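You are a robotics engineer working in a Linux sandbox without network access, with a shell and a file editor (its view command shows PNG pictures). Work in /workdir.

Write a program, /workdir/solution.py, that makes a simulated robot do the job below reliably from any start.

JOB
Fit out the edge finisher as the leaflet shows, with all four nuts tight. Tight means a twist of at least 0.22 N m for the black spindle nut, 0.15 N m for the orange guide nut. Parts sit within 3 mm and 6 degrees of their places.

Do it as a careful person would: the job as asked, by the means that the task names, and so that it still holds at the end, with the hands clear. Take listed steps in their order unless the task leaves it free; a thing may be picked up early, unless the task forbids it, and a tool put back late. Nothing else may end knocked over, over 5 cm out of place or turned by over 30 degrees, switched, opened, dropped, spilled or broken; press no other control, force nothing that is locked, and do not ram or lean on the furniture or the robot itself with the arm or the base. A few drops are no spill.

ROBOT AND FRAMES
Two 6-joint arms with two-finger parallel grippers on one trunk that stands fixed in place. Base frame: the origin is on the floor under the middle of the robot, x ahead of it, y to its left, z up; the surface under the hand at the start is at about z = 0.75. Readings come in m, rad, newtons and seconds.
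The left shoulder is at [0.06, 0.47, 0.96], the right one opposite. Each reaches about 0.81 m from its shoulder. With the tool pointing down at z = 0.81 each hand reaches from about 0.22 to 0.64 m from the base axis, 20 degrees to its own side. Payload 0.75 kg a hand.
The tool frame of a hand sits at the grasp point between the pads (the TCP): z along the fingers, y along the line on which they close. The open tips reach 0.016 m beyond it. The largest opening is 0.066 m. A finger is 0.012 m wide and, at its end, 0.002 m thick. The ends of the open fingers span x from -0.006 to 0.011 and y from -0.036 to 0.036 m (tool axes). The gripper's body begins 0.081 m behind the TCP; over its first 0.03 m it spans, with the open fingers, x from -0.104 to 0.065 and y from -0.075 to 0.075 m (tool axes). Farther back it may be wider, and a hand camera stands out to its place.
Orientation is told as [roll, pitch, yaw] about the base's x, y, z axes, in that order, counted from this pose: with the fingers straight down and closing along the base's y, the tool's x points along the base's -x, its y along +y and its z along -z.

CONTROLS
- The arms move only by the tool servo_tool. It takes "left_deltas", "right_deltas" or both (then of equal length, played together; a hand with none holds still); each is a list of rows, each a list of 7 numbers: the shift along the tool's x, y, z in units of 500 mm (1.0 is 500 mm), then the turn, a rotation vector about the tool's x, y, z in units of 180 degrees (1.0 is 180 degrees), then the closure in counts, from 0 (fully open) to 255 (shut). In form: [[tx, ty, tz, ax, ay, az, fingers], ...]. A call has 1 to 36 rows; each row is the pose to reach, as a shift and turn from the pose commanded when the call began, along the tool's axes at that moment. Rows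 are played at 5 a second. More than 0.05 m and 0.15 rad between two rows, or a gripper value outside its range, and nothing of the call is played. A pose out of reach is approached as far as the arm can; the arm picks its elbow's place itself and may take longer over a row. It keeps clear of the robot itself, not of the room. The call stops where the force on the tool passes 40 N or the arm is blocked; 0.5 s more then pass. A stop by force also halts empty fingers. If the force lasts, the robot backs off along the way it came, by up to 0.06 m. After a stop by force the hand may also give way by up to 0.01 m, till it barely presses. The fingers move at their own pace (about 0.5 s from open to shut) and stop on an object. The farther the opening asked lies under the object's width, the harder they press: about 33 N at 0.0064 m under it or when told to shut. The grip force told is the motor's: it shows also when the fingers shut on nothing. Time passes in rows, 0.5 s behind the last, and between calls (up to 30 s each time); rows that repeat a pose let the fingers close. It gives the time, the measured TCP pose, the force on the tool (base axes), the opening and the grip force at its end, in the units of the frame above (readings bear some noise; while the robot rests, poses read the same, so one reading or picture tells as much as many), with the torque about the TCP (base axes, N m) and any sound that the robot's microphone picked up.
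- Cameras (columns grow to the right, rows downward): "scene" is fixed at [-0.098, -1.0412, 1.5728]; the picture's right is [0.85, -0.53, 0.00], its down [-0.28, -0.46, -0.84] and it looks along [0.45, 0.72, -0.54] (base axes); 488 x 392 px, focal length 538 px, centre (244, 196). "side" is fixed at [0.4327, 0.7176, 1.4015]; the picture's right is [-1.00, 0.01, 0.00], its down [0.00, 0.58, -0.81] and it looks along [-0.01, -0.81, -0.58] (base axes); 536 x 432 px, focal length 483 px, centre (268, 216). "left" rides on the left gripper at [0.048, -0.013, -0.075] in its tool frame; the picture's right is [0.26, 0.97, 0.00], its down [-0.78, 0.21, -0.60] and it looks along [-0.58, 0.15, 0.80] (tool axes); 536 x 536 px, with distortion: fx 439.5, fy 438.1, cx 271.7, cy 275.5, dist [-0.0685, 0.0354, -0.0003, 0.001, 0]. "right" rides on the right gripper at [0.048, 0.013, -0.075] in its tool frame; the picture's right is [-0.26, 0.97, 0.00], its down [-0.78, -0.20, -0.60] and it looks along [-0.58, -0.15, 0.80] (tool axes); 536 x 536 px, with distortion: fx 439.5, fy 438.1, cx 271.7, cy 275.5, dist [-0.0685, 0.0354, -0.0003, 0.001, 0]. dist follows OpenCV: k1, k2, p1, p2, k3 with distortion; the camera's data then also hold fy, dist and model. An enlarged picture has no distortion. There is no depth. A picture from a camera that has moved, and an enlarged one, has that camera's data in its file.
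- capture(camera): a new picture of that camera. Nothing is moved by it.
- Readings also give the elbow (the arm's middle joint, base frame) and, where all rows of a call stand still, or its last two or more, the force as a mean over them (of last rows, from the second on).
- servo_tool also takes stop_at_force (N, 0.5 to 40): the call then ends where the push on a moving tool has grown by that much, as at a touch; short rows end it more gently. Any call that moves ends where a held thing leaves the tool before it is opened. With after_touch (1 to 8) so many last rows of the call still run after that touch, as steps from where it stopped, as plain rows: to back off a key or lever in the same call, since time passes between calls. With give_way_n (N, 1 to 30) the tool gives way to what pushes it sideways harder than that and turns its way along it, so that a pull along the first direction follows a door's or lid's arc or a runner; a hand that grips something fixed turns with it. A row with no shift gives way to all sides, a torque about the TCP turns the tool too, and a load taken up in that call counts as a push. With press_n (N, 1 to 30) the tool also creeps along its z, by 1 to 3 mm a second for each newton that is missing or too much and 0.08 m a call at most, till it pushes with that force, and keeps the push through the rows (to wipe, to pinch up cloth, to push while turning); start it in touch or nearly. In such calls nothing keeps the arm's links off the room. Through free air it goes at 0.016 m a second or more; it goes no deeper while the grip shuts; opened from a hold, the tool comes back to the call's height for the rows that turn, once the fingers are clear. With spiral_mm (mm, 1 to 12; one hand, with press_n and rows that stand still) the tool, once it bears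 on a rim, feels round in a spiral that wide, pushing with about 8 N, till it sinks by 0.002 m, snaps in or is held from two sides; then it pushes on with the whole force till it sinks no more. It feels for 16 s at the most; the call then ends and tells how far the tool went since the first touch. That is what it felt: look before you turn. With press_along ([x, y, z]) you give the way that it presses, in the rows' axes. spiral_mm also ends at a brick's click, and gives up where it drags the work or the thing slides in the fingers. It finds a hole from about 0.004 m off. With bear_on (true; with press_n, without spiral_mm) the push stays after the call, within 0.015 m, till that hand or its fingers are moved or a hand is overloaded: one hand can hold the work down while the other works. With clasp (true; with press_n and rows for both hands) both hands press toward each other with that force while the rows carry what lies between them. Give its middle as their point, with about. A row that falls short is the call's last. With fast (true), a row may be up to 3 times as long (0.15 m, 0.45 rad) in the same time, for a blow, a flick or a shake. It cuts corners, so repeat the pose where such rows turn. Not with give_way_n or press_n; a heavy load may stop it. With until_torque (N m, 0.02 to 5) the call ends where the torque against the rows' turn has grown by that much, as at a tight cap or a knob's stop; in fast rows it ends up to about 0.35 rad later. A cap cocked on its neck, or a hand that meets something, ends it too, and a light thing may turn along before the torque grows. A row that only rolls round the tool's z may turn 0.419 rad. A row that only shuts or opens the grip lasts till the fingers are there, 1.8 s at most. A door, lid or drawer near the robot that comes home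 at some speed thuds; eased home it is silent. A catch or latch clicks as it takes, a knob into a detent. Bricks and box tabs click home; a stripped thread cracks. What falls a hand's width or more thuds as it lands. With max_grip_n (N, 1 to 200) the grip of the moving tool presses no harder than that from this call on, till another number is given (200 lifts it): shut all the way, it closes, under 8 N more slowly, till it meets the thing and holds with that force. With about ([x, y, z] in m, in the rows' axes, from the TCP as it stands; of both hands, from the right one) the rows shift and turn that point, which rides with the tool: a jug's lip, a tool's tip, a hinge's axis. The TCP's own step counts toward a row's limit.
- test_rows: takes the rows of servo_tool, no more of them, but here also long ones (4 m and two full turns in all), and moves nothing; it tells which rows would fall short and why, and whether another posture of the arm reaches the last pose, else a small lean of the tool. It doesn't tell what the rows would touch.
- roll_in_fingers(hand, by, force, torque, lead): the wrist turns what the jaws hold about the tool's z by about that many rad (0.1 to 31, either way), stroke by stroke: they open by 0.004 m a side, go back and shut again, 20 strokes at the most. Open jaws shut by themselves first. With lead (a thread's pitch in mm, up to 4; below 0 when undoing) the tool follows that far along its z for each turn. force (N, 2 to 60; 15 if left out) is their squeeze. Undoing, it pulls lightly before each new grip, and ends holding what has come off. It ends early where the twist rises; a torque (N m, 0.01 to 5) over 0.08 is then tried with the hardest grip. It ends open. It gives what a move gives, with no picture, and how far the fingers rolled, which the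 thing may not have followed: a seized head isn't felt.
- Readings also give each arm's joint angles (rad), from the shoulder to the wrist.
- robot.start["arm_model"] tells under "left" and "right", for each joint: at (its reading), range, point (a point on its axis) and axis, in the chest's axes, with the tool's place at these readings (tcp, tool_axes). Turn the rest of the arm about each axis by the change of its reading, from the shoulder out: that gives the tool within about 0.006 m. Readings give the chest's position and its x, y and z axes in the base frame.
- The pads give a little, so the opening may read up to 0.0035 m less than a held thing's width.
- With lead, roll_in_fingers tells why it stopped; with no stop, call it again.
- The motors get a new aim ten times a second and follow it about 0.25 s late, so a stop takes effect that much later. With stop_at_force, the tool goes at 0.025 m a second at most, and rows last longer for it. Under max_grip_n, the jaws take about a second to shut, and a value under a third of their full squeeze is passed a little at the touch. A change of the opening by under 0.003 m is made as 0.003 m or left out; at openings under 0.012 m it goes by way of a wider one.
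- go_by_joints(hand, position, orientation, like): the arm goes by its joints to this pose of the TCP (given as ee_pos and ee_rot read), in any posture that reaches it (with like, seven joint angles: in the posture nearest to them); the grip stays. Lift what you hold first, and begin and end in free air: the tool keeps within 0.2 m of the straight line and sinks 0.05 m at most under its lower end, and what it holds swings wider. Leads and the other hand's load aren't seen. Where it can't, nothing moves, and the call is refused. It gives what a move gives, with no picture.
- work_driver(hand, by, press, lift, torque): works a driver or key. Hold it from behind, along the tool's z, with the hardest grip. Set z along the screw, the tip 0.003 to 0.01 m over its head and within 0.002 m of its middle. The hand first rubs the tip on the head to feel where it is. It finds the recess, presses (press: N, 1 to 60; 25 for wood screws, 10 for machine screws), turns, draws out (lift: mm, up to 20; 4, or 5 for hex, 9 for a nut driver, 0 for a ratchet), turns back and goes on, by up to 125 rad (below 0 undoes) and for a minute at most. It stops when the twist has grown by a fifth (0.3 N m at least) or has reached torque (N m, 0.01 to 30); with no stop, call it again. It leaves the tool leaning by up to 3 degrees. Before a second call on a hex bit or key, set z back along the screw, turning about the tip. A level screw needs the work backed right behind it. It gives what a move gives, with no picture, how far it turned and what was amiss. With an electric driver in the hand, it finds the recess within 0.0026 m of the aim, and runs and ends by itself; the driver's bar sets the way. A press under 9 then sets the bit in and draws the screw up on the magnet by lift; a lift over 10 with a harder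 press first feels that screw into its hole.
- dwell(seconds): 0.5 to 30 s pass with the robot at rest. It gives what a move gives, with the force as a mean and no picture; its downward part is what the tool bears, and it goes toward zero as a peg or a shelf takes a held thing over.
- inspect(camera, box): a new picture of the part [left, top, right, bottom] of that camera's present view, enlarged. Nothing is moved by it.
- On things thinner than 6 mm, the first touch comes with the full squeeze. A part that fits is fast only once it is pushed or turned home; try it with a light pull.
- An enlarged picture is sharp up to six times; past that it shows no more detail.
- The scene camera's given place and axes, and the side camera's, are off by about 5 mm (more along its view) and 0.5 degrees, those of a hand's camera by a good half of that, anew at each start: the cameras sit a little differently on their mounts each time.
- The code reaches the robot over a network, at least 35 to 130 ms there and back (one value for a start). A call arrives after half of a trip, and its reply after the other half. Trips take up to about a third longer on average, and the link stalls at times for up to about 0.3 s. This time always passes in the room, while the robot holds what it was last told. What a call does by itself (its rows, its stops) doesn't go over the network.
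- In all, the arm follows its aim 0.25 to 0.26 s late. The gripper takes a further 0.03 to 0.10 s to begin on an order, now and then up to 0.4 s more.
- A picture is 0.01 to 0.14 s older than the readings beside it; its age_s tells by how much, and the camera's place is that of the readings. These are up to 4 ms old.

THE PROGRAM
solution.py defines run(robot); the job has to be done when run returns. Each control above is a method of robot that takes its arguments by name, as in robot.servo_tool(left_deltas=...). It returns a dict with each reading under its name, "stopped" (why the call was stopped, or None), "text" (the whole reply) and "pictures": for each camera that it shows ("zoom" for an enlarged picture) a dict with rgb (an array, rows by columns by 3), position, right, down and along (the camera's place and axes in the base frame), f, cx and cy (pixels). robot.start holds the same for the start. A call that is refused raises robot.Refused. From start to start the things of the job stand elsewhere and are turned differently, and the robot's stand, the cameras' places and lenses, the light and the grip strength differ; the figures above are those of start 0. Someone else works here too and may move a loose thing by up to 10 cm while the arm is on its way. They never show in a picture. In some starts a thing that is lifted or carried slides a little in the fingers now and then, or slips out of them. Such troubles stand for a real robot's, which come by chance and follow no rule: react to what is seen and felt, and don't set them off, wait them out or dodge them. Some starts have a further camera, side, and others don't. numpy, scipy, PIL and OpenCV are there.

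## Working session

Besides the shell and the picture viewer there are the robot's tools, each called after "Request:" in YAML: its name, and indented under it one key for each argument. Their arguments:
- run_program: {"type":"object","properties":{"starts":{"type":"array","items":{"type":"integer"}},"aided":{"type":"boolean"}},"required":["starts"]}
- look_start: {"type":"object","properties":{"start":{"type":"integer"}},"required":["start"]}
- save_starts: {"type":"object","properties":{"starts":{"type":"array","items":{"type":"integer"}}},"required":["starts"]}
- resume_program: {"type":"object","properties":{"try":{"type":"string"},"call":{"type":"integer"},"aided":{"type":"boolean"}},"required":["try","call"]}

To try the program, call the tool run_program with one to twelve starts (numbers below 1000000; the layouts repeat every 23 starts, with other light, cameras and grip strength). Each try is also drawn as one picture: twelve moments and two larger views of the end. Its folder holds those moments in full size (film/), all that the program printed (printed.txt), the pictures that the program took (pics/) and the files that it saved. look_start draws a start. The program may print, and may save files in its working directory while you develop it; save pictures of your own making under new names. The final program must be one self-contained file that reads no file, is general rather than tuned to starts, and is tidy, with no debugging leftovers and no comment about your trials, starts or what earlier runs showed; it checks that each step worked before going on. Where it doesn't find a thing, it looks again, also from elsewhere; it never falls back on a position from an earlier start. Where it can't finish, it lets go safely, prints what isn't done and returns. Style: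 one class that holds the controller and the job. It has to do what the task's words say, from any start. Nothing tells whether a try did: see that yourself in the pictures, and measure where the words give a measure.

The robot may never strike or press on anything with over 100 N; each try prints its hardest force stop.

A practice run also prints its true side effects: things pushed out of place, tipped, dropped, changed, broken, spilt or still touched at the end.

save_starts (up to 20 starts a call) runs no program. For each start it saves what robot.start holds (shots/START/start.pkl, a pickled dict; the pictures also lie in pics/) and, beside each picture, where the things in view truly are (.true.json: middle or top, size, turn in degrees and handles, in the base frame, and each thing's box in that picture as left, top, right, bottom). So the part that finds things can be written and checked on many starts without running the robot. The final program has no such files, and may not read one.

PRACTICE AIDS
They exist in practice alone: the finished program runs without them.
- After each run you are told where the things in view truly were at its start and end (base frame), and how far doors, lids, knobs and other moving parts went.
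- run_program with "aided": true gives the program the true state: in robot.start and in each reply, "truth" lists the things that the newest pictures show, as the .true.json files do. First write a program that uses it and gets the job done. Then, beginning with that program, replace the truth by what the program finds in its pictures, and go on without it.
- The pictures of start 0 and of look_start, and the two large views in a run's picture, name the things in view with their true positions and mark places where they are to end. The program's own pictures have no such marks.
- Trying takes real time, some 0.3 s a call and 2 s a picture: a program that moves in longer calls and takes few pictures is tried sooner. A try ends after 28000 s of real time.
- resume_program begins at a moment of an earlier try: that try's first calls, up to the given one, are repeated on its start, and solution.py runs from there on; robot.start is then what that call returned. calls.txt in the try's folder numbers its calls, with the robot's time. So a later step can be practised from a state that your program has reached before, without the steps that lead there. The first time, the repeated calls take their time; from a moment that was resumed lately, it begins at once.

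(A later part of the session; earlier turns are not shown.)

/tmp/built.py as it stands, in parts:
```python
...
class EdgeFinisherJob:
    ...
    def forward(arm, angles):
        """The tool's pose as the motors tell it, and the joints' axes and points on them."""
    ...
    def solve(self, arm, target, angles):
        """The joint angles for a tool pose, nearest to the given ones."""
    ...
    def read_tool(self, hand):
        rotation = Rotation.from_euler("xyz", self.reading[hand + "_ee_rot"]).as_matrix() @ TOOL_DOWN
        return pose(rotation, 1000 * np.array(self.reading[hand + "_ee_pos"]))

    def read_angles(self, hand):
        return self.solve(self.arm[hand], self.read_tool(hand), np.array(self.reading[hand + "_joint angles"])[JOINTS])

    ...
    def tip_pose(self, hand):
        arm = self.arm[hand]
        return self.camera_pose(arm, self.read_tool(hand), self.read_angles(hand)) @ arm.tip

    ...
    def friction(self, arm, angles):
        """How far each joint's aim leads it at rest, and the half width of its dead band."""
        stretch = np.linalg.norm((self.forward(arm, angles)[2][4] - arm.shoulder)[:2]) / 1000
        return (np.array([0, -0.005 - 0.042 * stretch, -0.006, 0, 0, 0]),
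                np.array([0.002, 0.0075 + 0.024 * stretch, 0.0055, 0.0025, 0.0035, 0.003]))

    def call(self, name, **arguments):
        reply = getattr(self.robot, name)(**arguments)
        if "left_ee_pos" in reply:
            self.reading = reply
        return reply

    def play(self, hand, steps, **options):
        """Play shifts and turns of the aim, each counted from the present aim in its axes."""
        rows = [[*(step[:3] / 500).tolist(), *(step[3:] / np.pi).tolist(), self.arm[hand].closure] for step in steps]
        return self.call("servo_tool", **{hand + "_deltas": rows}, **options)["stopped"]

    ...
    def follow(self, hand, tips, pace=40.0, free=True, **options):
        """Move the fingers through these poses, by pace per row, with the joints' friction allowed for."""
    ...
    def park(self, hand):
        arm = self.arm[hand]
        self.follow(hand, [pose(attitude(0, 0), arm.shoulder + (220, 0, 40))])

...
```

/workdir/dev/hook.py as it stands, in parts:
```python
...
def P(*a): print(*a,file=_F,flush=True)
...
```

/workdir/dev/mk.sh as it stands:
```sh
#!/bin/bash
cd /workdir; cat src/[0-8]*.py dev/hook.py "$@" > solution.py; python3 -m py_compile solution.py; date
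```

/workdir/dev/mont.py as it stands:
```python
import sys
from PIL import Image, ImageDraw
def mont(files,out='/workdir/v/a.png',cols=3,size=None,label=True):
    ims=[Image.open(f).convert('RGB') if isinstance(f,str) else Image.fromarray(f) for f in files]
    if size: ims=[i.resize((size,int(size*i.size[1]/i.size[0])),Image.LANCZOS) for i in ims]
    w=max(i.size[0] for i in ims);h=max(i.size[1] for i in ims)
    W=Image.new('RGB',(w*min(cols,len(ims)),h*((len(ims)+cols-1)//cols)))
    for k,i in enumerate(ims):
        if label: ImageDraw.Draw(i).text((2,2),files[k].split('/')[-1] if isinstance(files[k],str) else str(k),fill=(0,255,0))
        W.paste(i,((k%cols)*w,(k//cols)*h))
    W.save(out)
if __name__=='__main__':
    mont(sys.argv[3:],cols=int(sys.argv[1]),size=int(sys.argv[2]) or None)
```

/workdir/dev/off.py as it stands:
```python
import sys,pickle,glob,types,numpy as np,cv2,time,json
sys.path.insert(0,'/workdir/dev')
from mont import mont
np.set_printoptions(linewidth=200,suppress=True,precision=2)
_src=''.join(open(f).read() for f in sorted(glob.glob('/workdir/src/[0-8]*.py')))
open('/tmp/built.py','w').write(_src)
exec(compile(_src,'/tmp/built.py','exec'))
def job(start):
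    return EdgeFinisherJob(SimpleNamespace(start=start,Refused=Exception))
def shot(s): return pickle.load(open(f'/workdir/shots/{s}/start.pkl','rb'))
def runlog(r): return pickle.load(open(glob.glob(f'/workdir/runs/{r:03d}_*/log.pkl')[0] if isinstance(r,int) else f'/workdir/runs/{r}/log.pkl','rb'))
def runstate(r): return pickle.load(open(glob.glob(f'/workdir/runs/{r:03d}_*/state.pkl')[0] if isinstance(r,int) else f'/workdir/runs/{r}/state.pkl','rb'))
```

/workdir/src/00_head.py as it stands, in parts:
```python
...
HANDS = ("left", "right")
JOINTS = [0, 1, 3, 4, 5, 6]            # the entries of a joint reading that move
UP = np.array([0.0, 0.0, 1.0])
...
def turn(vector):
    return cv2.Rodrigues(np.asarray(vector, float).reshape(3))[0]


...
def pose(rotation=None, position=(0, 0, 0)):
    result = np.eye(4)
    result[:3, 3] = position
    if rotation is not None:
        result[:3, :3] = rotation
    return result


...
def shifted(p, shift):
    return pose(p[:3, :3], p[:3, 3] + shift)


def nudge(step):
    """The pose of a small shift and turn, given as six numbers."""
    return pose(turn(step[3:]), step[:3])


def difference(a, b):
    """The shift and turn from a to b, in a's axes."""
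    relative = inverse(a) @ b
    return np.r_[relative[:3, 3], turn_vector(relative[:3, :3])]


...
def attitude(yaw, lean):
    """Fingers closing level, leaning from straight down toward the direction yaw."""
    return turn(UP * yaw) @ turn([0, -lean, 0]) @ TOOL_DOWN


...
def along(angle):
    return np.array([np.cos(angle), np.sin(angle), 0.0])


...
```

Request:
run_program:
  starts: [4]
  aided: true

```text
start 4: the program ran to its end; ended at 218 s after 193 calls; force stops 0; side effects: fin nut0 is still touched; picture: runs/014_start4/film.png
truly, at the start (base frame, m): steel collar middle [0.292, 0.232, 0.754], turned 123.0 degrees; sanding drum middle [0.537, 0.274, 0.771], turned -158.0 degrees; steel collar middle [0.222, 0.315, 0.754], turned -121.0 degrees; steel collar middle [0.339, -0.15, 0.754], turned -97.0 degrees; grooved burnisher middle [0.336, 0.019, 0.766], turned 171.0 degrees; brass spacer middle [0.415, -0.317, 0.756], turned -12.0 degrees; felt buff middle [0.698, -0.209, 0.759], turned -83.0 degrees; steel collar middle [0.494, -0.183, 0.754], turned -91.0 degrees; strap guide middle [0.256, -0.13, 0.756], turned 92.0 degrees; beeswax stick middle [0.617, -0.217, 0.777], turned -55.0 degrees; little gum jar middle [0.344, 0.161, 0.77], turned 165.0 degrees; black spindle nut middle [0.327, 0.358, 0.758], turned 0.0 degrees; orange guide nut middle [0.355, 0.227, 0.758], turned -11.0 degrees; black spindle nut middle [0.336, -0.271, 0.758], turned 46.0 degrees; orange guide nut middle [0.309, -0.072, 0.758], turned 13.0 degrees; leaflet middle [0.736, 0.085, 0.883], turned -89.0 degrees
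truly, at the end (base frame, m): steel collar middle [0.457, 0.06, 0.806], turned 119.0 degrees; sanding drum middle [0.457, 0.06, 0.832], turned 179.0 degrees; steel collar middle [0.222, 0.315, 0.754], turned -121.0 degrees; steel collar middle [0.339, -0.15, 0.754], turned -97.0 degrees; grooved burnisher middle [0.336, 0.019, 0.766], turned 171.0 degrees; brass spacer middle [0.415, -0.317, 0.756], turned -12.0 degrees; felt buff middle [0.698, -0.209, 0.759], turned -83.0 degrees; steel collar middle [0.494, -0.183, 0.754], turned -91.0 degrees; strap guide middle [0.256, -0.13, 0.756], turned 92.0 degrees; beeswax stick middle [0.617, -0.217, 0.777], turned -55.0 degrees; little gum jar middle [0.344, 0.161, 0.77], turned 165.0 degrees; black spindle nut middle [0.46, 0.056, 0.884], turned -24.0 degrees; orange guide nut middle [0.355, 0.227, 0.758], turned -11.0 degrees; black spindle nut middle [0.336, -0.271, 0.758], turned 46.0 degrees; orange guide nut middle [0.309, -0.072, 0.758], turned 13.0 degrees; leaflet middle [0.736, 0.085, 0.883], turned -89.0 degrees
```

```bash
cd /workdir; R=$(ls -d runs/* | tail -1); cat $R/o.txt; ls $R/o_*
```

```text
===== collar left lean 0.35 seen [-7.05 -0.39 -0.22] share 0.89
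grasp err [ 0.54 -0.07  0.61]
before #44 tip [284.79 231.29 752.17] F [2.2, -2.9, -1.8] T [0.14, 0.07, -0.04] w 48.0 g 0.0  
shut #45 tip [284.71 231.87 751.85] F [2.5, -2.9, 1.1] T [0.12, 0.1, -0.04] w 30.2 g 33.2  
gripped change [-0.67  0.71 -0.64] [ 0.8  -0.14] share 0.88 tilt [-0.14 -0.8 ] centre in tip [-0.05 -0.06 -1.88] ([0.289, 0.229, 0.755], 120.0, 0)
lifted #47 tip [282.29 230.28 932.83] F [1.0, -0.9, -5.5] T [-0.15, -0.09, -0.03] w 30.2 g 32.2  
lifted change [-0.04 -0.02  0.05] [-0.14  0.03] share 0.70 tilt [-0.06 -0.03] centre in tip [-0.05 -0.09 -1.93] ([0.287, 0.229, 0.936], 120.0, 1)
carry change [ 0.08 -0.   -0.09] [ 0.19 -0.08] share 0.73 tilt [-0.14 -0.23] centre in tip [-0.08 -0.05 -1.83] ([0.289, 0.231, 0.936], 120.0, 0)
hover change [-0.45  0.32  0.41] [0.11 0.39] share 0.84 tilt [0.33 0.15] centre in tip [ 0.26 -0.15 -2.39] ([0.458, 0.059, 0.888], 120.0, 0)
machine local [-0.16 -0.13 -0.18] [ 0.02  0.02 -0.02] share 0.88 83
settled [-0.19  0.01  0.35]
over #58 tip [451.45  57.69 878.97] F [-0.6, 0.8, 0.8] T [0.01, 0.02, 0.03] w 30.2 g 33.6  
down part [-0.35  0.54 72.52] tilt [-0.01 -0.35] #59 tip [450.89  58.23 874.84] F [1.3, -0.8, 1.3] T [0.11, 0.16, 0.03] w 30.2 g 32.7  
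down part [-0.63  2.23 64.23] tilt [ 0.27 -0.47] #60 tip [450.63  59.91 866.55] F [-7.0, 6.7, -1.3] T [-0.08, -0.15, 0.01] w 30.2 g 33.3  
down part [-0.18  1.58 64.21] tilt [ 0.15 -0.35] #61 tip [451.07  59.27 866.54] F [-6.1, 6.6, 0.2] T [0.11, 0.05, -0.03] w 30.2 g 32.7  
entered change [-0.06 -0.03 -0.  ] [0.14 0.4 ] share 0.83 tilt [ 0.55 -0.5 ] centre in tip [ 0.26 -0.2  -2.39] ([0.458, 0.06, 0.87], 120.0, 0)
low part [-0.66  0.29  1.49] tilt [ 0.54 -0.51] #63 tip [450.66  58.01 803.82] F [-0.1, -0.7, 2.8] T [0.16, 0.08, -0.01] w 30.2 g 33.2  
low change [-0.27  0.31  0.59] [1.02 2.54] share 0.57 tilt [ 3.06 -1.55] centre in tip [ 0.25 -0.1  -3.01] ([0.457, 0.06, 0.808], 119.0, 3)
open part [-1.02  0.77  0.15] tilt [ 2.82 -1.46] #65 tip [450.55  58.19 801.89] F [1.1, -1.5, 4.6] T [0.19, 0.11, 0.05] w 42.1 g 0.2  
([0.457, 0.06, 0.806], 119.0, 0)
===== drum left lean 0.35 seen [-7.84 -1.54 -0.71] share 0.79
grasp err [ 0.32 -0.37  0.25]
before #84 tip [530.86 271.97 764.05] F [-4.0, 2.5, 0.0] T [-0.04, -0.12, -0.02] w 59.2 g 0.1  
shut #85 tip [530.96 271.48 764.25] F [-2.3, 1.0, -0.4] T [-0.03, -0.08, -0.02] w 40.2 g 32.9  
gripped change [ 2.87 -0.95 -2.2 ] [-0.42 -1.77] share 0.72 tilt [-1.77  0.42] centre in tip [-1.55  0.33 -3.52] ([0.537, 0.274, 0.771], -158.0, 0)
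lifted #87 tip [528.23 271.89 926.11] F [0.2, 0.3, -5.0] T [-0.15, -0.14, 0.01] w 40.2 g 31.8  
lifted change [ 0.07 -0.02 -0.05] [-0.   -0.02] share 0.72 tilt [-1.36  0.43] centre in tip [-1.6   0.34 -3.45] ([0.533, 0.274, 0.933], -159.0, 0)
carry change [ 0.04 -0.02 -0.02] [ 0.   -0.01] share 0.72 tilt [-1.37  0.42] centre in tip [-1.63  0.33 -3.42] ([0.533, 0.274, 0.933], -159.0, 0)
hover change [ 0.17 -0.03 -0.08] [-0.01 -0.09] share 0.72 tilt [ 0.06 -0.13] centre in tip [-1.74  0.36 -3.3 ] ([0.456, 0.061, 0.905], 179.0, 2)
machine local [-0.33  0.02 -0.1 ] [0.07 0.03 0.03] share 0.89 65
settled [-0.2  -0.04  0.7 ]
over #94 tip [449.84  58.69 893.61] F [-6.6, 6.7, -1.6] T [-0.13, -0.17, -0.03] w 40.2 g 32.2  
down part [-0.17 -0.66 72.91] tilt [-0.01 -0.2 ] #95 tip [449.49  57.94 890.23] F [-2.5, 3.4, 3.5] T [0.07, -0.07, 0.06] w 40.2 g 32.3  
down part [ 0.95 -0.53 68.8 ] tilt [ 0.06 -0.12] #96 tip [450.63  58.08 886.12] F [0.2, -0.1, 2.8] T [0.12, 0.1, -0.01] w 40.2 g 32.1  
down part [ 0.88 -0.78 65.17] tilt [-0.14  0.08] #97 tip [450.5   57.9  882.49] F [5.4, -7.2, 0.2] T [0.09, 0.02, -0.02] w 40.2 g 32.5  
entered change [-0.03  0.01  0.01] [-0.04  0.03] share 0.71 tilt [-0.09  0.1 ] centre in tip [-1.72  0.38 -3.32] ([0.457, 0.06, 0.889], 178.0, 2)
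low part [ 0.92 -0.24 12.79] tilt [-0.14  0.3 ] #99 tip [450.55  58.47 830.08] F [-1.9, 3.0, 3.0] T [-0.06, -0.01, 0.03] w 40.2 g 32.7  
low change [ 0.17 -0.01 -0.01] [ 0.06 -0.22] share 0.72 tilt [-0.36  0.33] centre in tip [-1.81  0.38 -3.29] ([0.457, 0.06, 0.837], 178.0, 2)
open part [ 1.07 -0.42 12.58] tilt [-0.36  0.32] #101 tip [450.55  58.37 829.88] F [-0.5, 0.3, 0.2] T [0.03, 0.02, 0.02] w 53.2 g 0.1  
([0.457, 0.06, 0.832], 179.0, 0)
===== collar left lean 0 seen [-7.25 -0.1   0.11] share 0.88
grasp err [ -8.97  -0.32 -23.54]
before #132 tip [223.72 315.22 775.65] F [-0.8, 0.4, 2.4] T [0.05, 0.04, 0.01] w 48.2 g 0.0  
shut #133 tip [224.3 314.7 775.2] F [-0.8, 1.5, 2.5] T [-0.1, -0.07, 0.05] w 0.0 g 24.0  
gripped change [-0.21  0.44 -0.07] [ 0.58 -0.22] share 0.79 tilt [-0.22 -0.58] centre in tip [ 7.57 -6.66 20.53] ([0.222, 0.315, 0.754], -121.0, 0)
lifted #135 tip [223.13 314.86 927.05] F [0.9, -1.1, -4.5] T [-0.05, -0.12, 0.0] w 0.0 g 23.7  
lifted change [-0.3   2.79 -0.34] [-1.17 -0.09] share 0.03 tilt [0.04 0.95] centre in tip [ 9.84 -4.87 20.82] ([0.222, 0.315, 0.754], -121.0, 0)
carry change [0.73 1.38 0.19] [-0.41  0.16] share 0.06 tilt [0.2  1.36] centre in tip [10.33 -3.34 20.63] ([0.222, 0.315, 0.754], -121.0, 0)
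hover change [-1.02  0.7  -2.76] [0.86 4.66] share 0.15 tilt [3.86 0.  ] centre in tip [11.25 -3.41 23.41] ([0.457, 0.06, 0.806], 119.0, 0)
machine local [-0.08 -0.55  0.41] [0.2 0.1 0.1] share 0.82 86
settled [ 0.17  0.13 -0.41]
over #148 tip [458.23  52.58 906.18] F [7.3, -7.2, -0.5] T [0.08, 0.07, -0.02] w 0.0 g 23.8  
down part [-0.65 -0.11 75.29] tilt [-0.19  0.35] #149 tip [457.69  52.82 904.12] F [-1.7, -0.1, -2.7] T [-0.08, -0.18, 0.0] w 0.0 g 23.6  
down part [ 0.15 -0.97 69.73] tilt [-0.11  0.27] #150 tip [458.52  51.92 898.54] F [-9.2, 10.7, -0.9] T [-0.02, 0.02, 0.01] w 0.0 g 23.9  
down part [ 0.08  0.24 62.17] tilt [-0.16 -0.01] #151 tip [458.42  52.97 890.96] F [-5.0, 6.2, 0.0] T [-0.18, -0.07, -0.01] w 0.0 g 23.5  
entered change [ 0.53 -0.77 -6.01] [1.29 4.67] share 0.20 tilt [ 4.48 -1.39] centre in tip [10.41 -3.75 29.5 ] ([0.457, 0.06, 0.806], 119.0, 0)
low part [ 0.04  0.27 44.33] tilt [ 4.63 -1.56] #153 tip [457.93  53.67 879.1 ] F [-2.4, 2.5, -0.4] T [-0.03, 0.07, -0.02] w 0.0 g 24.1  
low change [ 0.88 -0.22 -2.5 ] [4.42 5.19] share 0.19 tilt [ 9.66 -6.07] centre in tip [ 9.47 -3.5  32.23] ([0.457, 0.06, 0.806], 119.0, 0)
open part [ 0.34  0.11 43.2 ] tilt [ 9.84 -5.96] #155 tip [457.67  53.74 880.51] F [-2.3, 1.7, 0.8] T [0.05, 0.12, 0.0] w 41.9 g 0.0  
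([0.457, 0.06, 0.806], 119.0, 0)
===== black nut left lean 0 seen [-8.3  -0.46  0.5 ] share 0.81
grasp err [ 0.07 -0.53  0.42]
before #168 tip [318.63 358.07 754.07] F [-1.5, 2.1, -6.1] T [-0.05, -0.17, 0.02] w 49.8 g 0.1  
shut #169 tip [318.34 357.58 754.48] F [-0.7, -0.3, -0.3] T [-0.08, -0.17, 0.07] w 32.6 g 33.3  
gripped change [-0.67 -0.19  0.08] [-0.17  1.24] share 0.76 tilt [1.24 0.17] centre in tip [ 0.06 -0.24 -4.09] ([0.327, 0.358, 0.758], 0.0, 0)
lifted #171 tip [320.05 356.43 932.08] F [1.6, 0.3, -3.8] T [-0.08, -0.16, -0.07] w 32.6 g 32.8  
lifted change [ 0.06  0.07 -0.06] [0.49 0.08] share 0.81 tilt [ 1.32 -0.33] centre in tip [ 0.   -0.22 -4.03] ([0.327, 0.357, 0.936], 0.0, 0)
carry change [ 0.18 -0.06 -0.2 ] [-0.14 -0.17] share 0.81 tilt [ 1.15 -0.19] centre in tip [-0.16 -0.2  -3.83] ([0.327, 0.357, 0.936], 0.0, 0)
hover change [-0.18  0.04  0.14] [0.09 0.26] share 0.80 tilt [-0.04 -0.06] centre in tip [-0.01 -0.22 -3.97] ([0.459, 0.06, 0.893], -24.0, 1)
machine local [-1.13 -0.12 -0.37] [ 0.05 -0.38  0.01] share 0.89 56
settled [-0.49  0.36  0.93]
over #188 tip [451.15  58.18 880.08] F [2.1, -1.6, 1.5] T [0.1, 0.08, -0.02] w 32.6 g 32.8  
down part [ 1.2  -2.49 77.38] tilt [-0.21  0.17] #189 tip [451.82  56.06 881.39] F [6.5, -7.7, 0.5] T [0.1, 0.19, 0.07] w 32.6 g 33.1  
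down part [ 1.41 -2.81 75.31] tilt [-0.49  0.46] #190 tip [452.01  55.76 879.32] F [10.5, -10.9, 4.1] T [0.18, 0.16, 0.04] w 32.5 g 33.3  
down part [ 1.96 -3.22 75.2 ] tilt [-0.85  0.99] #191 tip [452.53  55.38 879.21] F [7.9, -8.1, 8.3] T [0.23, 0.2, -0.02] w 32.5 g 32.6  
entered change [-0.16  0.07  0.15] [0.2  0.44] share 0.77 tilt [-0.53  0.63] centre in tip [ 0.09 -0.23 -4.12] ([0.46, 0.056, 0.884], -24.0, 2)
runs/014_start4/o_037.png
runs/014_start4/o_047.png
runs/014_start4/o_049.png
runs/014_start4/o_050.png
runs/014_start4/o_054.png
runs/014_start4/o_054m.png
runs/014_start4/o_063.png
runs/014_start4/o_065.png
runs/014_start4/o_071.png
runs/014_start4/o_087.png
runs/014_start4/o_089.png
runs/014_start4/o_090.png
runs/014_start4/o_093.png
runs/014_start4/o_093m.png
runs/014_start4/o_099.png
runs/014_start4/o_101.png
runs/014_start4/o_107.png
runs/014_start4/o_135.png
runs/014_start4/o_137.png
runs/014_start4/o_138.png
runs/014_start4/o_145.png
runs/014_start4/o_145m.png
runs/014_start4/o_153.png
runs/014_start4/o_155.png
runs/014_start4/o_161.png
runs/014_start4/o_171.png
runs/014_start4/o_173.png
runs/014_start4/o_174.png
runs/014_start4/o_177.png
runs/014_start4/o_177m.png
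runs/014_start4/o_193.png
```

```bash
cd /workdir; cat > dev/t3.py <<'EOF'
from off import *
L=runlog(int(sys.argv[1]));j=job(L[0][2]);a0,a1=int(sys.argv[2]),int(sys.argv[3])
np.set_printoptions(precision=1,formatter={'float':lambda x:'%5.1f'%x})
prev=L[0][2];n=0
for name,kw,r in L[1:]:
    if name not in('capture','inspect'): n+=1
    if 'left_ee_pos' not in r: continue
    if name=='servo_tool' and a0<=n<=a1:
        h='left' if 'left_deltas' in kw else 'right';a=j.arm[h];row=np.array(kw[h+'_deltas'][-1])
        j.reading=prev;T=j.read_tool(h);q=j.read_angles(h);j.reading=r;T2=j.read_tool(h);q2=j.read_angles(h)
        sag,band=j.friction(a,q);A=j.forward(a,q+sag)[0]
        qa=j.solve(a,A@nudge(np.r_[row[:3]*500,row[3:6]*np.pi]),q)
        print(n,h[0],len(kw[h+'_deltas']),'R' if np.abs(row[3:6]).max()>0 else ' ','cmd',T[:3,:3]@row[:3]*500,'got',T2[:3,3]-T[:3,3],'dq cmd',(qa-q-sag)*1e3,'got',(q2-q)*1e3, r['stopped'] or '')
    prev=r
EOF
python3 dev/t3.py 12 42 110; grep -n "" runs/014_start4/calls.txt | sed -n 105,112p | cut -c1-250; python3 - <<'EOF'
import pickle
L=pickle.load(open('/workdir/runs/014_start4/log.pkl','rb'))
print(L[115][2]['text'])
EOF
```

```text
42 l 2   cmd [  1.3   2.0  -4.2] got [  0.3  -0.7  -6.2] dq cmd [ -4.3   2.6   9.1   0.3 -11.8  -4.3] got [  1.1   0.5  19.8  -0.4 -23.3  -0.8] 
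43 l 2   cmd [  0.3   0.6   3.6] got [  0.1   0.7   1.4] dq cmd [ -1.3  -0.3 -11.5   0.1  11.7  -1.3] got [ -1.2  -1.2  -2.4   0.0   3.6  -1.3] 
44 l 2   cmd [ -0.4  -1.2   1.8] got [ -0.3   0.2   0.4] dq cmd [  2.4   0.4  -6.8  -0.2   6.4   2.4] got [ -0.2  -0.9   0.3   0.1   1.6  -0.2] 
45 l 2   cmd [  0.3  -0.3   0.4] got [  0.9  -0.7   3.5] dq cmd [  0.3   2.1  -5.2  -0.0   3.1   0.3] got [  0.1  -0.1 -11.4   1.2   6.2   0.9] 
46 l 2   cmd [  0.0   2.0  -1.0] got [  0.0   0.0   0.0] dq cmd [ -3.4  -4.2  11.0   0.3  -6.8  -3.3] got [  0.0   0.0   0.0   0.0   0.0   0.0] 
47 l 2   cmd [ -0.5   0.5   0.0] got [ -0.8   0.8  -3.0] dq cmd [ -0.5  -3.4   6.1   0.0  -2.8  -0.4] got [ -0.4   2.4   5.4  -1.0  -0.6  -1.3] 
48 l 2   cmd [  0.1  -2.6   0.9] got [  0.9  -0.5   2.3] dq cmd [  4.3   6.4 -14.6  -0.3   8.2   4.2] got [  0.4  -0.0  -7.5  -0.7   2.5   0.4] 
49 l 2   cmd [ -0.5   0.9  -0.8] got [  0.1   0.0   0.0] dq cmd [ -1.2  -4.1  10.3   0.1  -6.1  -1.1] got [ -0.1   0.5  -0.9   0.0   0.4  -0.1] 
50 l 2   cmd [ -0.9  -0.5   0.9] got [ -1.3   0.6  -2.2] dq cmd [  1.5  -3.5   3.6  -0.1  -0.0   1.5] got [ -0.4  -0.0   7.2   1.0  -0.2  -0.4] 
51 l 2   cmd [  1.0  -0.5   0.1] got [ -0.1   0.0  -0.1] dq cmd [  0.2   6.0 -11.1  -0.0   5.2   0.2] got [  0.1  -0.5   1.2  -0.0  -0.7   0.1] 
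52 l 2   cmd [  0.6   0.1  -0.5] got [  0.9  -0.6   1.5] dq cmd [ -0.6   3.0  -4.0   0.0   0.9  -0.6] got [  0.6   0.2  -5.3  -0.7   0.1   0.6] 
53 l 2 R cmd [ -0.3  -0.7 -23.1] got [  1.8  -0.1 -15.9] dq cmd [  3.4  34.5  13.1  -5.9 -20.6   7.5] got [ -0.3  25.5   6.1  -2.3 -19.1  -0.0] 
54 l 2 R cmd [  1.4  -1.6  26.4] got [ -0.8   0.4   3.3] dq cmd [  2.3 -41.9  -9.7  -2.1   6.5   5.9] got [  0.8  -7.4   2.6  -2.5   3.1   8.0] 
55 l 2   cmd [  0.3  -1.1   2.1] got [ -0.9  -1.3   0.4] dq cmd [  1.7   3.6 -13.5  -0.1   9.9   1.6] got [  2.8  -1.7   1.8  -0.1  -0.1   2.8] 
56 l 2   cmd [  1.8   1.6   0.8] got [  1.3  -0.7   5.4] dq cmd [ -3.9   5.1 -12.1   0.3   7.0  -4.0] got [  0.6  -0.6 -16.8  -1.1  10.5   0.5] 
57 l 2   cmd [ -0.5   0.9  -1.1] got [  0.1   0.0   0.4] dq cmd [ -1.2  -4.2  11.2   0.1  -7.1  -1.1] got [ -0.0  -0.6  -0.1  -0.1  -0.2  -0.0] 
58 l 2   cmd [ -0.1   0.7  -0.8] got [  0.2   0.2   0.2] dq cmd [ -1.1  -2.1   6.5   0.1  -4.5  -1.1] got [ -0.5   0.5  -1.6   0.0   1.1  -0.5] 
59 l 2   cmd [ -0.3   0.5  -0.8] got [  0.8  -0.4  -0.9] dq cmd [ -0.7  -2.4   7.2   0.0  -4.8  -0.6] got [ -0.4   0.4   2.4   1.4  -7.0  -0.5] 
60 l 2   cmd [ -0.7   0.8  -0.2] got [ -1.0   0.5  -3.0] dq cmd [ -0.7  -5.2  10.2   0.1  -5.0  -0.7] got [ -0.0   0.0   9.9  -0.3  -4.8   0.1] 
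61 l 2   cmd [ -0.5   0.6   1.6] got [ -1.6   1.1  -2.1] dq cmd [ -0.7  -4.1   2.4   0.1   1.7  -0.7] got [ -1.1  -1.3   9.2   1.2   0.0   0.9] 
62 l 2   cmd [  1.1  -1.4   0.4] got [  1.3  -0.5   2.8] dq cmd [  1.5   8.3 -16.7  -0.1   8.5   1.5] got [  0.6   0.6 -10.4  -1.9   4.0   0.6] 
63 l 6 R cmd [-42.7 -149.2  23.2] got [-39.9 -147.6  26.6] dq cmd [273.5  62.2 -178.0 -42.5 -42.1 146.1] got [268.9  72.8 -211.1 -42.1 -20.0 135.5] 
64 l 2 R cmd [ -1.8  -0.7  -5.9] got [ -2.0  -0.9  -9.9] dq cmd [  3.7  -3.3  25.3  -2.4 -16.6   6.1] got [  5.1  -0.7  33.6  -5.5 -23.9   5.3] 
65 l 2   cmd [  1.3   1.0   2.3] got [ -0.3   0.1   2.0] dq cmd [ -2.9   4.1 -15.4   0.7  11.1  -3.5] got [  0.2  -1.1  -4.6  -0.0   5.7  -0.1] 
66 l 2   cmd [  0.4   0.0   0.5] got [  0.1   0.0   0.5] dq cmd [ -0.5   2.7  -6.6   0.1   3.9  -0.7] got [ -0.1   0.8  -3.2   0.0   2.4  -0.2] 
67 l 2   cmd [  0.3   0.0   0.3] got [  0.3  -0.4   2.4] dq cmd [ -0.4   2.0  -4.8   0.1   2.8  -0.5] got [ -0.2  -0.1  -7.4   1.3   4.0  -1.8] 
68 l 2   cmd [ -0.1   0.5  -1.0] got [ -0.3   0.3  -2.4] dq cmd [ -0.6  -3.9  10.8   0.1  -6.9  -0.2] got [  0.0   0.2   7.3  -0.3  -4.2   1.5] 
69 l 2   cmd [  0.6  -0.1   1.0] got [ -0.1   0.1   0.1] dq cmd [ -0.5   4.2 -11.2   0.1   6.9  -0.9] got [ -0.0  -1.0   1.5   0.0  -0.5   0.0] 
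70 l 2   cmd [  0.4   0.0   0.0] got [  0.2   0.4   0.3] dq cmd [ -0.5   2.2  -4.3   0.1   2.1  -0.6] got [ -0.8  -0.6   0.1   0.1   0.5  -0.8] 
71 l 2   cmd [  0.1  -0.6  -0.6] got [  0.3   0.2   0.6] dq cmd [  0.8   2.8  -3.2  -0.2   0.5   0.7] got [ -0.6  -1.9   1.9   0.1  -2.1   1.3] 
72 l 2   cmd [ -0.9  -1.5  -0.5] got [  0.1  -0.1   0.5] dq cmd [  3.1   1.9  -1.9  -0.7   0.2   3.1] got [  0.2  -1.5   1.3  -0.6  -1.8   0.3] 
73 l 2   cmd [ -0.4  -0.2  -1.6] got [  0.1  -0.1   0.3] dq cmd [  0.8  -2.5  10.2  -0.2  -7.6   1.2] got [  0.0   1.2  -3.2   0.0   2.0  -0.1] 
74 l 2   cmd [ -0.2  -0.4  -0.4] got [  0.0  -0.3   0.3] dq cmd [  0.7   0.2   1.0  -0.2  -1.2   0.8] got [  0.4   0.0  -0.9   0.0  -0.2  -1.6] 
75 l 2 R cmd [  0.8  -0.4 -23.4] got [  0.8  -1.7  -7.5] dq cmd [ -2.0  35.0   8.8   4.8 -17.2   3.0] got [ -0.1   9.4   7.1   4.4 -15.8   5.1] 
76 l 2   cmd [  1.5   1.4  -0.1] got [  1.9   1.0  -0.2] dq cmd [ -3.7   1.9  -3.3   0.8   1.2  -3.8] got [ -4.0   2.3  -3.4   2.1  -1.7   0.6] 
77 l 2   cmd [ -1.1  -1.5   2.0] got [ -0.1  -0.4   0.8] dq cmd [  3.2   1.9 -10.1  -0.7   8.4   2.8] got [  0.7   4.7 -11.9  -0.1   9.2  -1.6] 
78 l 2   cmd [ -0.5   0.3   0.8] got [  0.0  -0.1   0.0] dq cmd [  0.1  -4.3   5.3  -0.0  -1.0   0.2] got [  0.1   0.5  -0.9  -0.0   0.4   0.1] 
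79 l 2   cmd [ -1.3   0.3   2.5] got [ -0.2   0.0  -0.5] dq cmd [  1.0  -7.4   5.6  -0.2   1.9   0.9] got [  0.7   3.7  -5.8  -1.3   5.6   1.7] 
80 l 2   cmd [ -0.8   0.1   1.3] got [ -2.0   0.7  -3.7] dq cmd [  0.8  -4.7   4.4  -0.2   0.3   0.8] got [  1.0  -3.1  17.0   0.6  -4.7   0.7] 
81 l 2   cmd [  2.3   1.2  -2.0] got [  0.2  -0.2  -0.2] dq cmd [ -4.3   7.0  -6.7   0.9  -0.5  -4.3] got [  0.0   2.0  -3.0  -0.0   1.1  -0.0] 
82 l 2   cmd [  0.3   0.1   1.5] got [  0.5   0.0   4.3] dq cmd [ -0.5   1.7  -8.0   0.1   6.3  -0.8] got [ -0.7  -2.9  -8.3   0.6   5.8  -1.4] 
83 l 2   cmd [ -0.4   0.4  -2.0] got [ -0.1  -0.3  -3.1] dq cmd [ -0.1  -4.9  15.7  -0.0 -10.8   0.5] got [  0.9   4.3   1.9  -1.2  -2.7   1.3] 
84 l 2   cmd [  0.8  -0.3   0.9] got [  0.2   0.0   1.4] dq cmd [ -0.4   6.7 -15.7   0.1   9.0  -0.9] got [ -0.5  -4.6   4.5   0.8  -4.3  -0.6] 
85 l 6 R cmd [-59.1  37.7 -13.2] got [-55.5  36.8  -7.1] dq cmd [  0.3 -200.8 399.4  41.8 -37.8 -399.9] got [ -1.6 -194.8 367.9  38.8 -20.1 -397.8] 
86 l 2   cmd [  0.2   1.4   9.8] got [ -2.2   1.9  -0.3] dq cmd [ -2.4  -7.4 -19.9   0.2  27.3  -2.7] got [ -0.3   1.5  -1.8   0.4  16.4  -4.6] 
87 l 2 R cmd [ -0.0   0.6   6.5] got [  0.5   1.9  -1.9] dq cmd [ -0.2 -32.2  35.7  -1.6 -35.1   6.2] got [ -3.0 -10.5  25.1  -1.0 -23.8  -0.6] 
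88 l 2   cmd [  0.4  -3.1   3.5] got [  0.4  -0.5   3.1] dq cmd [  4.1   8.4 -26.5  -0.2  18.2   3.9] got [  0.1  -2.3  -6.3   0.5   4.6  -1.0] 
89 l 2   cmd [ -0.4  -1.5   0.0] got [ -0.6  -1.5   1.1] dq cmd [  2.6   2.8  -5.0  -0.2   2.2   2.6] got [  2.8  -1.0  -1.8   0.3  -0.1   1.8] 
90 l 2 R cmd [  0.2   1.0 -24.6] got [  0.5  -1.0  -6.4] dq cmd [ -1.3  32.8  24.3  -0.9 -33.6   1.7] got [  1.4  -0.0  21.7  -1.5 -30.7  11.0] 
91 l 2   cmd [  1.7   0.5  -0.2] got [  0.0   0.0  -0.1] dq cmd [ -2.7   4.4  -7.0   0.2   2.6  -2.7] got [ -0.0   0.1   0.2  -0.0  -0.3   0.0] 
92 l 2   cmd [  1.1   0.1  -0.9] got [  1.8  -1.2  -1.4] dq cmd [ -1.6   4.0  -4.0   0.1  -0.1  -1.6] got [ -0.4  10.0 -12.9   0.1   2.9  -2.5] 
93 l 2   cmd [  0.6   0.2   3.3] got [  0.8   0.5   1.9] dq cmd [ -1.1  -0.3 -10.6   0.1  10.9  -1.3] got [ -1.7   0.3  -6.9   0.1   6.6  -1.8] 
94 l 2   cmd [ -2.5  -0.7  -0.2] got [ -0.9   0.3  -1.6] dq cmd [  4.1  -6.2  11.8  -0.3  -5.5   4.2] got [  0.9   2.2   1.4  -0.6   2.4   0.9] 
95 l 2   cmd [  0.8   0.1   2.8] got [ -0.5   0.3  -0.1] dq cmd [ -1.1   1.2 -11.5   0.1  10.3  -1.3] got [  0.3   0.1   0.1  -0.3   2.8   0.3] 
96 l 8 R cmd [164.5 145.9  29.0] got [163.1 144.9  24.4] dq cmd [-385.9 144.1 -329.4  66.7 -54.3 -160.8] got [-383.3 145.0 -321.2  63.6 -56.3 -160.1] 
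97 l 3 R cmd [  0.6  -1.0 -19.1] got [  1.6  -0.5 -10.0] dq cmd [  1.2  41.9 -19.8   0.4   9.3   6.0] got [ -0.7  31.5 -28.3   1.9  14.9   5.3] 
98 l 2   cmd [ -1.4  -0.8   2.3] got [ -0.6   0.1  -0.2] dq cmd [  2.2  -6.5   4.4  -0.6   2.0   2.3] got [  0.4  -0.3   0.7  -0.9   2.5   0.5] 
99 l 2   cmd [  0.3  -0.4  -1.8] got [ -0.2  -0.9   0.1] dq cmd [  0.5   2.3   1.9  -0.1  -4.2   0.3] got [  1.5   0.7  -1.7   0.1   1.0  -0.5] 
100 l 2   cmd [  0.8   2.1  -0.9] got [  0.3   0.4  -0.1] dq cmd [ -4.0   0.9   1.4   1.1  -2.1  -4.2] got [ -0.5  -2.0   4.3  -0.8  -4.6   1.5] 
101 l 2 R cmd [  1.1  -1.4 -12.5] got [  1.7  -0.5  -9.7] dq cmd [  1.7  13.3  16.0  -0.1 -25.0  -3.5] got [ -0.1   3.2  27.1   0.7 -35.4  -1.7] 
102 l 2   cmd [ -0.6  -1.4   1.6] got [ -0.2   0.3  -1.6] dq cmd [  2.7  -0.5  -4.3  -0.8   4.7   3.1] got [ -0.8   2.3   0.5   1.5   0.7  -1.3] 
103 l 2   cmd [  0.0  -0.6   1.8] got [  0.3  -0.7   1.0] dq cmd [  0.9   1.4  -8.8  -0.4   7.3   1.4] got [  1.0   3.3  -9.6  -0.3   6.2   1.4] 
104 l 2   cmd [  0.0   0.4   2.2] got [ -0.3   0.1   1.6] dq cmd [ -0.7  -0.3  -6.7   0.1   7.0  -0.3] got [  0.2   0.6  -6.8  -0.6   8.1   0.6] 
105 l 6 R cmd [-51.6 -112.5  30.8] got [-50.5 -114.2   8.1] dq cmd [230.9 -56.4  11.6 -87.1  -1.5 364.0] got [231.2  -0.0 -26.5 -82.7  20.2 357.9] 
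106 l 2   cmd [ -0.6   2.4   3.6] got [ -1.8   1.1   2.3] dq cmd [ -3.2 -11.0   8.7   0.9   2.1  -3.3] got [ -0.0 -13.7  18.0  -0.0  -4.3   0.1] 
107 l 2   cmd [  1.2   0.4  -1.1] got [ -0.1   0.9   0.5] dq cmd [ -1.7   5.1  -6.0   0.5   0.9  -1.7] got [ -1.1  -4.7   7.3  -0.4  -3.5   1.0] 
108 l 2   cmd [  0.6  -0.1  -4.5] got [  1.1   0.2  -4.4] dq cmd [ -0.5   2.6  10.3   0.1 -12.9  -0.1] got [ -1.2   1.9  11.4   0.0 -15.4  -0.8] 
109 l 2   cmd [ -0.9  -2.1   3.2] got [ -0.5   0.4   2.9] dq cmd [  4.0   2.9 -16.0  -1.1  13.2   3.6] got [  0.0  -3.4  -3.3  -0.5   6.8   1.8] 
110 l 2   cmd [  0.4  -0.9  -0.9] got [  0.7  -0.5   2.5] dq cmd [  0.9   5.3  -7.0  -0.3   1.7   0.9] got [ -0.4   0.9  -9.4   1.8   4.3  -1.0] 
105:105 132.5 s dwell
106:106 132.6 s capture
107:107 133.5 s servo_tool
108:108 134.3 s servo_tool
109:109 135.1 s servo_tool
110:110 135.9 s servo_tool
111:111 136.7 s servo_tool
112:112 137.4 s servo_tool
time_s: 139.8
left_ee_pos: [0.2322, 0.3096, 0.7935]
left_ee_rot: [0.016, -0.049, -0.789]
left_ft_force: [0.1, 0.8, 3.1]
left_torque: [0.05, 0.13, 0.07]
left_grip_width: 0.0482
left_grasp_force: 0.0
left_joint angles: [0.763, 0.068, 0.0, 2.566, -0.033, 0.461, 0.002]
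left_elbow: [0.1181, 0.4151, 1.2549]
left hand out of reach, approached as far as the arm can: row 1 (row 1: the arm would meet the robot's body; short by 0.007 m and 0.0 rad)
right_ee_pos: [0.2812, -0.4668, 1.0192]
right_ee_rot: [-0.004, -0.012, -0.003]
right_ft_force: [0.7, 0.1, -0.3]
right_torque: [-0.01, 0.0, -0.01]
right_grip_width: 0.066
right_grasp_force: 0.1
right_joint angles: [0.019, -0.457, 0.0, 2.149, -0.003, 1.438, 0.023]
right_elbow: [-0.0189, -0.471, 1.2561]
left joints allow a turn about the tool's z of: [0.0, -1.396]
chest position: [0.0, -0.0, 0.9599]
chest axes: [[1.0, 0.0, 0.0], [0.0, 1.0, 0.0], [0.0, 0.0, 1.0]]
```

```bash
cd /workdir; cat > dev/x4.py <<'EOF'
def experiment(j,rec):
    for h in HANDS: j.park(h)
    rng=np.random.default_rng(1)
    np.set_printoptions(formatter={'float':lambda x:'%5.1f'%x})
    for h in HANDS:
        a=j.arm[h]
        for k in range(8):
            r=rng.uniform(380,640);yaw=-a.side*rng.uniform(.3,.7);lean=max(0,(r-550)/200)
            tip=pose(attitude(yaw+rng.normal()*.3,lean),a.shoulder*[1,1,0]+along(yaw)*r+UP*rng.uniform(925,930))
            side=along(yaw+np.pi/2)*7
            j.follow(h,[shifted(tip,UP*35+side),shifted(tip,UP*30)]);j.follow(h,[tip],pace=8)
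            def err(dz=0): return tip[:3,3]+UP*dz-j.tip_pose(h)[:3,3]
            def mv(pts):
                R=j.tip_pose(h)[:3,:3];j.play(h,[np.r_[R.T@p,0,0,0] for p in pts])
            out=[err()]
            up,steps=(35,(20,10,5,0)) if k%2 else (22,(12,6,3,0))
            for n in range(3):
                e=err();mv([UP*up+side+e,UP*up+side+e,UP*up+e]+[UP*z+e for z in steps]);out.append(err())
            P(h,int(r),up,*out,np.degrees(difference(j.tip_pose(h),tip)[3:]))
            o=[]
            for n in range(1,5):
                mv([-UP*1.5,-UP*3]);o.append(err(-3*n))
            P('      down',*o)
            o=[]
            e=out[-1]+UP*12;mv([UP*up+side+e,UP*up+side+e,UP*up+e]+[UP*z+e for z in steps]);o.append(err())
            e=err();mv([UP*up+side+e,UP*up+side+e,UP*up+e]+[UP*z+e for z in steps+(-2,-4)]);o.append(err(-4))
            j.call('dwell',seconds=3);o.append(err(-4))
            P('      again',*o)
        j.park(h)
EOF
dev/mk.sh dev/x4.py
```

```text
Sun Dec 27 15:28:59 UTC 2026
```

Request:
run_program:
  starts: [4]
  aided: true

```text
start 4: the program ran to its end; ended at 120 s after 66 calls; force stops 0; side effects: none; picture: runs/015_start4/film.png
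truly, at the start (base frame, m): steel collar middle [0.292, 0.232, 0.754], turned 123.0 degrees; sanding drum middle [0.537, 0.274, 0.771], turned -158.0 degrees; steel collar middle [0.222, 0.315, 0.754], turned -121.0 degrees; steel collar middle [0.339, -0.15, 0.754], turned -97.0 degrees; grooved burnisher middle [0.336, 0.019, 0.766], turned 171.0 degrees; brass spacer middle [0.415, -0.317, 0.756], turned -12.0 degrees; felt buff middle [0.698, -0.209, 0.759], turned -83.0 degrees; steel collar middle [0.494, -0.183, 0.754], turned -91.0 degrees; strap guide middle [0.256, -0.13, 0.756], turned 92.0 degrees; beeswax stick middle [0.617, -0.217, 0.777], turned -55.0 degrees; little gum jar middle [0.344, 0.161, 0.77], turned 165.0 degrees; black spindle nut middle [0.327, 0.358, 0.758], turned 0.0 degrees; orange guide nut middle [0.355, 0.227, 0.758], turned -11.0 degrees; black spindle nut middle [0.336, -0.271, 0.758], turned 46.0 degrees; orange guide nut middle [0.309, -0.072, 0.758], turned 13.0 degrees; leaflet middle [0.736, 0.085, 0.883], turned -89.0 degrees
truly, at the end (base frame, m): steel collar middle [0.292, 0.232, 0.754], turned 123.0 degrees; sanding drum middle [0.537, 0.274, 0.771], turned -158.0 degrees; steel collar middle [0.222, 0.315, 0.754], turned -121.0 degrees; steel collar middle [0.339, -0.15, 0.754], turned -97.0 degrees; grooved burnisher middle [0.336, 0.019, 0.766], turned 171.0 degrees; brass spacer middle [0.415, -0.317, 0.756], turned -12.0 degrees; felt buff middle [0.698, -0.209, 0.759], turned -83.0 degrees; steel collar middle [0.494, -0.183, 0.754], turned -91.0 degrees; strap guide middle [0.256, -0.13, 0.756], turned 92.0 degrees; beeswax stick middle [0.617, -0.217, 0.777], turned -55.0 degrees; little gum jar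 middle [0.344, 0.161, 0.77], turned 165.0 degrees; black spindle nut middle [0.327, 0.358, 0.758], turned 0.0 degrees; orange guide nut middle [0.355, 0.227, 0.758], turned -11.0 degrees; black spindle nut middle [0.336, -0.271, 0.758], turned 46.0 degrees; orange guide nut middle [0.309, -0.072, 0.758], turned 13.0 degrees; leaflet middle [0.736, 0.085, 0.883], turned -89.0 degrees
```

```bash
cd /workdir; R=$(ls -d runs/* | tail -1); cat $R/o.txt
```

```text
left 513 22 [  1.4  -0.2   1.9] [ -0.0  -0.4   0.9] [ -0.3   1.4  -0.9] [ -0.3  -0.5   2.5] [ -0.1  -0.4  -0.1]
      down [  0.0  -0.7   3.7] [  0.2  -0.6   3.1] [ -0.1  -0.4   1.8] [  0.2  -0.3   2.0]
      again [  1.8   0.8   2.9] [ -0.8  -0.9  -1.4] [ -0.3  -1.2  -0.2]
left 461 35 [  2.6   2.2  -1.3] [ -0.6  -0.3  -0.3] [ -0.5  -1.2   0.2] [  1.0   1.2   0.7] [ -0.1  -0.2  -0.1]
      down [  0.3   1.5  -1.3] [  1.4   1.3  -0.6] [  1.4   1.1  -1.4] [  1.4   1.2  -1.3]
      again [ -0.4   0.7   0.1] [  0.9  -0.0   0.7] [  1.3  -0.1   1.5]
left 522 22 [ -0.6   3.5  -1.7] [  0.5  -1.8   5.4] [ -1.4   0.2  -5.4] [  0.9  -0.5   4.9] [ -0.4  -0.3  -0.1]
      down [  1.0  -0.5   5.2] [  0.8  -0.3   4.5] [  0.5   0.2   3.1] [  0.1   0.4   2.5]
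      again [ -1.3   0.9  -1.9] [  1.0   0.1   1.8] [  1.1   0.3   3.0]
left 465 35 [  0.6   2.1  -4.3] [ -1.5  -1.2  -1.7] [  0.3   0.6   1.8] [ -0.3  -0.5   0.5] [  0.3   0.4  -0.2]
      down [  0.2  -0.7   0.6] [ -0.0  -0.8  -0.9] [ -0.0  -0.9  -1.0] [ -0.3  -0.6  -1.1]
      again [ -0.8  -0.1  -0.0] [  0.6  -0.6   2.1] [  1.1  -0.9   3.4]
left 414 22 [  0.8   1.1  -1.2] [ -0.3  -2.2  -0.6] [  0.2   0.4  -1.0] [  0.2  -0.9  -0.2] [ -0.1   0.2   0.0]
      down [  0.0  -0.9   0.5] [ -0.2  -0.9   0.7] [ -0.2  -0.7   1.2] [ -0.4  -0.3   1.0]
      again [  0.5   0.7   5.0] [ -0.3   0.3  -0.6] [  0.3   0.5   0.1]
Traceback (most recent call last):
  File "solution.py", line 748, in run
    try: experiment(job,rec)
         ~~~~~~~~~~^^^^^^^^^
  File "solution.py", line 792, in experiment
    e=err();mv([UP*up+side+e,UP*up+side+e,UP*up+e]+[UP*z+e for z in steps]);out.append(err())
            ~~^^^^^^^^^^^^^^^^^^^^^^^^^^^^^^^^^^^^^^^^^^^^^^^^^^^^^^^^^^^^^
  File "solution.py", line 788, in mv
    R=j.tip_pose(h)[:3,:3];j.play(h,[np.r_[R.T@p,0,0,0] for p in pts])
                           ~~~~~~^^^^^^^^^^^^^^^^^^^^^^^^^^^^^^^^^^^^^
  File "solution.py", line 302, in play
    return self.call("servo_tool", **{hand + "_deltas": rows}, **options)["stopped"]
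           ~~~~~~~~~^^^^^^^^^^^^^^^^^^^^^^^^^^^^^^^^^^^^^^^^^^^^^^^^^^^^^
  File "solution.py", line 294, in call
    reply = getattr(self.robot, name)(**arguments)
  File "solution.py", line 739, in f
    r=getattr(s._r,n)(**kw)
Refused: row 1 steps farther than a row can; nothing moved
```

```bash
cd /workdir; cat > dev/x4.py <<'EOF'
def experiment(j,rec):
    for h in HANDS: j.park(h)
    rng=np.random.default_rng(1)
    np.set_printoptions(formatter={'float':lambda x:'%5.1f'%x})
    h='left';a=j.arm[h]
    for r,up,steps in((520,35,(20,10,5,0)),(520,35,(0,)),(520,35,(25,20,16,12,9,6,4,2,0))):
        yaw=-.6;tip=pose(attitude(yaw,0),a.shoulder*[1,1,0]+along(yaw)*r+UP*930)
        side=along(yaw+np.pi/2)*7;B=turn(UP*yaw)
        j.follow(h,[shifted(tip,UP*35+side),shifted(tip,UP*30)]);j.follow(h,[tip],pace=8)
        def mv(pts):
            R=j.tip_pose(h)[:3,:3];j.play(h,[np.r_[R.T@p,0,0,0] for p in pts])
        P('steps',steps);tot=np.zeros(3);q0=j.read_angles(h)
        for n in range(16):
            e=B@(0,0,0) if n<6 else B@(.4,.4,0);tot=tot+e
            mv([UP*up+side+e,UP*up+side+e,UP*up+e]+[UP*z+e for z in steps])
            P(n,B.T@(j.tip_pose(h)[:3,3]-tip[:3,3]-tot),(j.read_angles(h)-q0)*1e3,np.array(j.reading[h+'_joint angles'])[JOINTS]*1e3)
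EOF
dev/mk.sh dev/x4.py
```

```text
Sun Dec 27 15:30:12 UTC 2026
```

Request:
run_program:
  starts: [4]
  aided: true

```text
start 4: the program ran to its end; ended at 118 s after 56 calls; force stops 0; side effects: none; picture: runs/016_start4/film.png
truly, at the start (base frame, m): steel collar middle [0.292, 0.232, 0.754], turned 123.0 degrees; sanding drum middle [0.537, 0.274, 0.771], turned -158.0 degrees; steel collar middle [0.222, 0.315, 0.754], turned -121.0 degrees; steel collar middle [0.339, -0.15, 0.754], turned -97.0 degrees; grooved burnisher middle [0.336, 0.019, 0.766], turned 171.0 degrees; brass spacer middle [0.415, -0.317, 0.756], turned -12.0 degrees; felt buff middle [0.698, -0.209, 0.759], turned -83.0 degrees; steel collar middle [0.494, -0.183, 0.754], turned -91.0 degrees; strap guide middle [0.256, -0.13, 0.756], turned 92.0 degrees; beeswax stick middle [0.617, -0.217, 0.777], turned -55.0 degrees; little gum jar middle [0.344, 0.161, 0.77], turned 165.0 degrees; black spindle nut middle [0.327, 0.358, 0.758], turned 0.0 degrees; orange guide nut middle [0.355, 0.227, 0.758], turned -11.0 degrees; black spindle nut middle [0.336, -0.271, 0.758], turned 46.0 degrees; orange guide nut middle [0.309, -0.072, 0.758], turned 13.0 degrees; leaflet middle [0.736, 0.085, 0.883], turned -89.0 degrees
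truly, at the end (base frame, m): steel collar middle [0.292, 0.232, 0.754], turned 123.0 degrees; sanding drum middle [0.537, 0.274, 0.771], turned -158.0 degrees; steel collar middle [0.222, 0.315, 0.754], turned -121.0 degrees; steel collar middle [0.339, -0.15, 0.754], turned -97.0 degrees; grooved burnisher middle [0.336, 0.019, 0.766], turned 171.0 degrees; brass spacer middle [0.415, -0.317, 0.756], turned -12.0 degrees; felt buff middle [0.698, -0.209, 0.759], turned -83.0 degrees; steel collar middle [0.494, -0.183, 0.754], turned -91.0 degrees; strap guide middle [0.256, -0.13, 0.756], turned 92.0 degrees; beeswax stick middle [0.617, -0.217, 0.777], turned -55.0 degrees; little gum jar middle [0.344, 0.161, 0.77], turned 165.0 degrees; black spindle nut middle [0.327, 0.358, 0.758], turned 0.0 degrees; orange guide nut middle [0.355, 0.227, 0.758], turned -11.0 degrees; black spindle nut middle [0.336, -0.271, 0.758], turned 46.0 degrees; orange guide nut middle [0.309, -0.072, 0.758], turned 13.0 degrees; leaflet middle [0.736, 0.085, 0.883], turned -89.0 degrees
```

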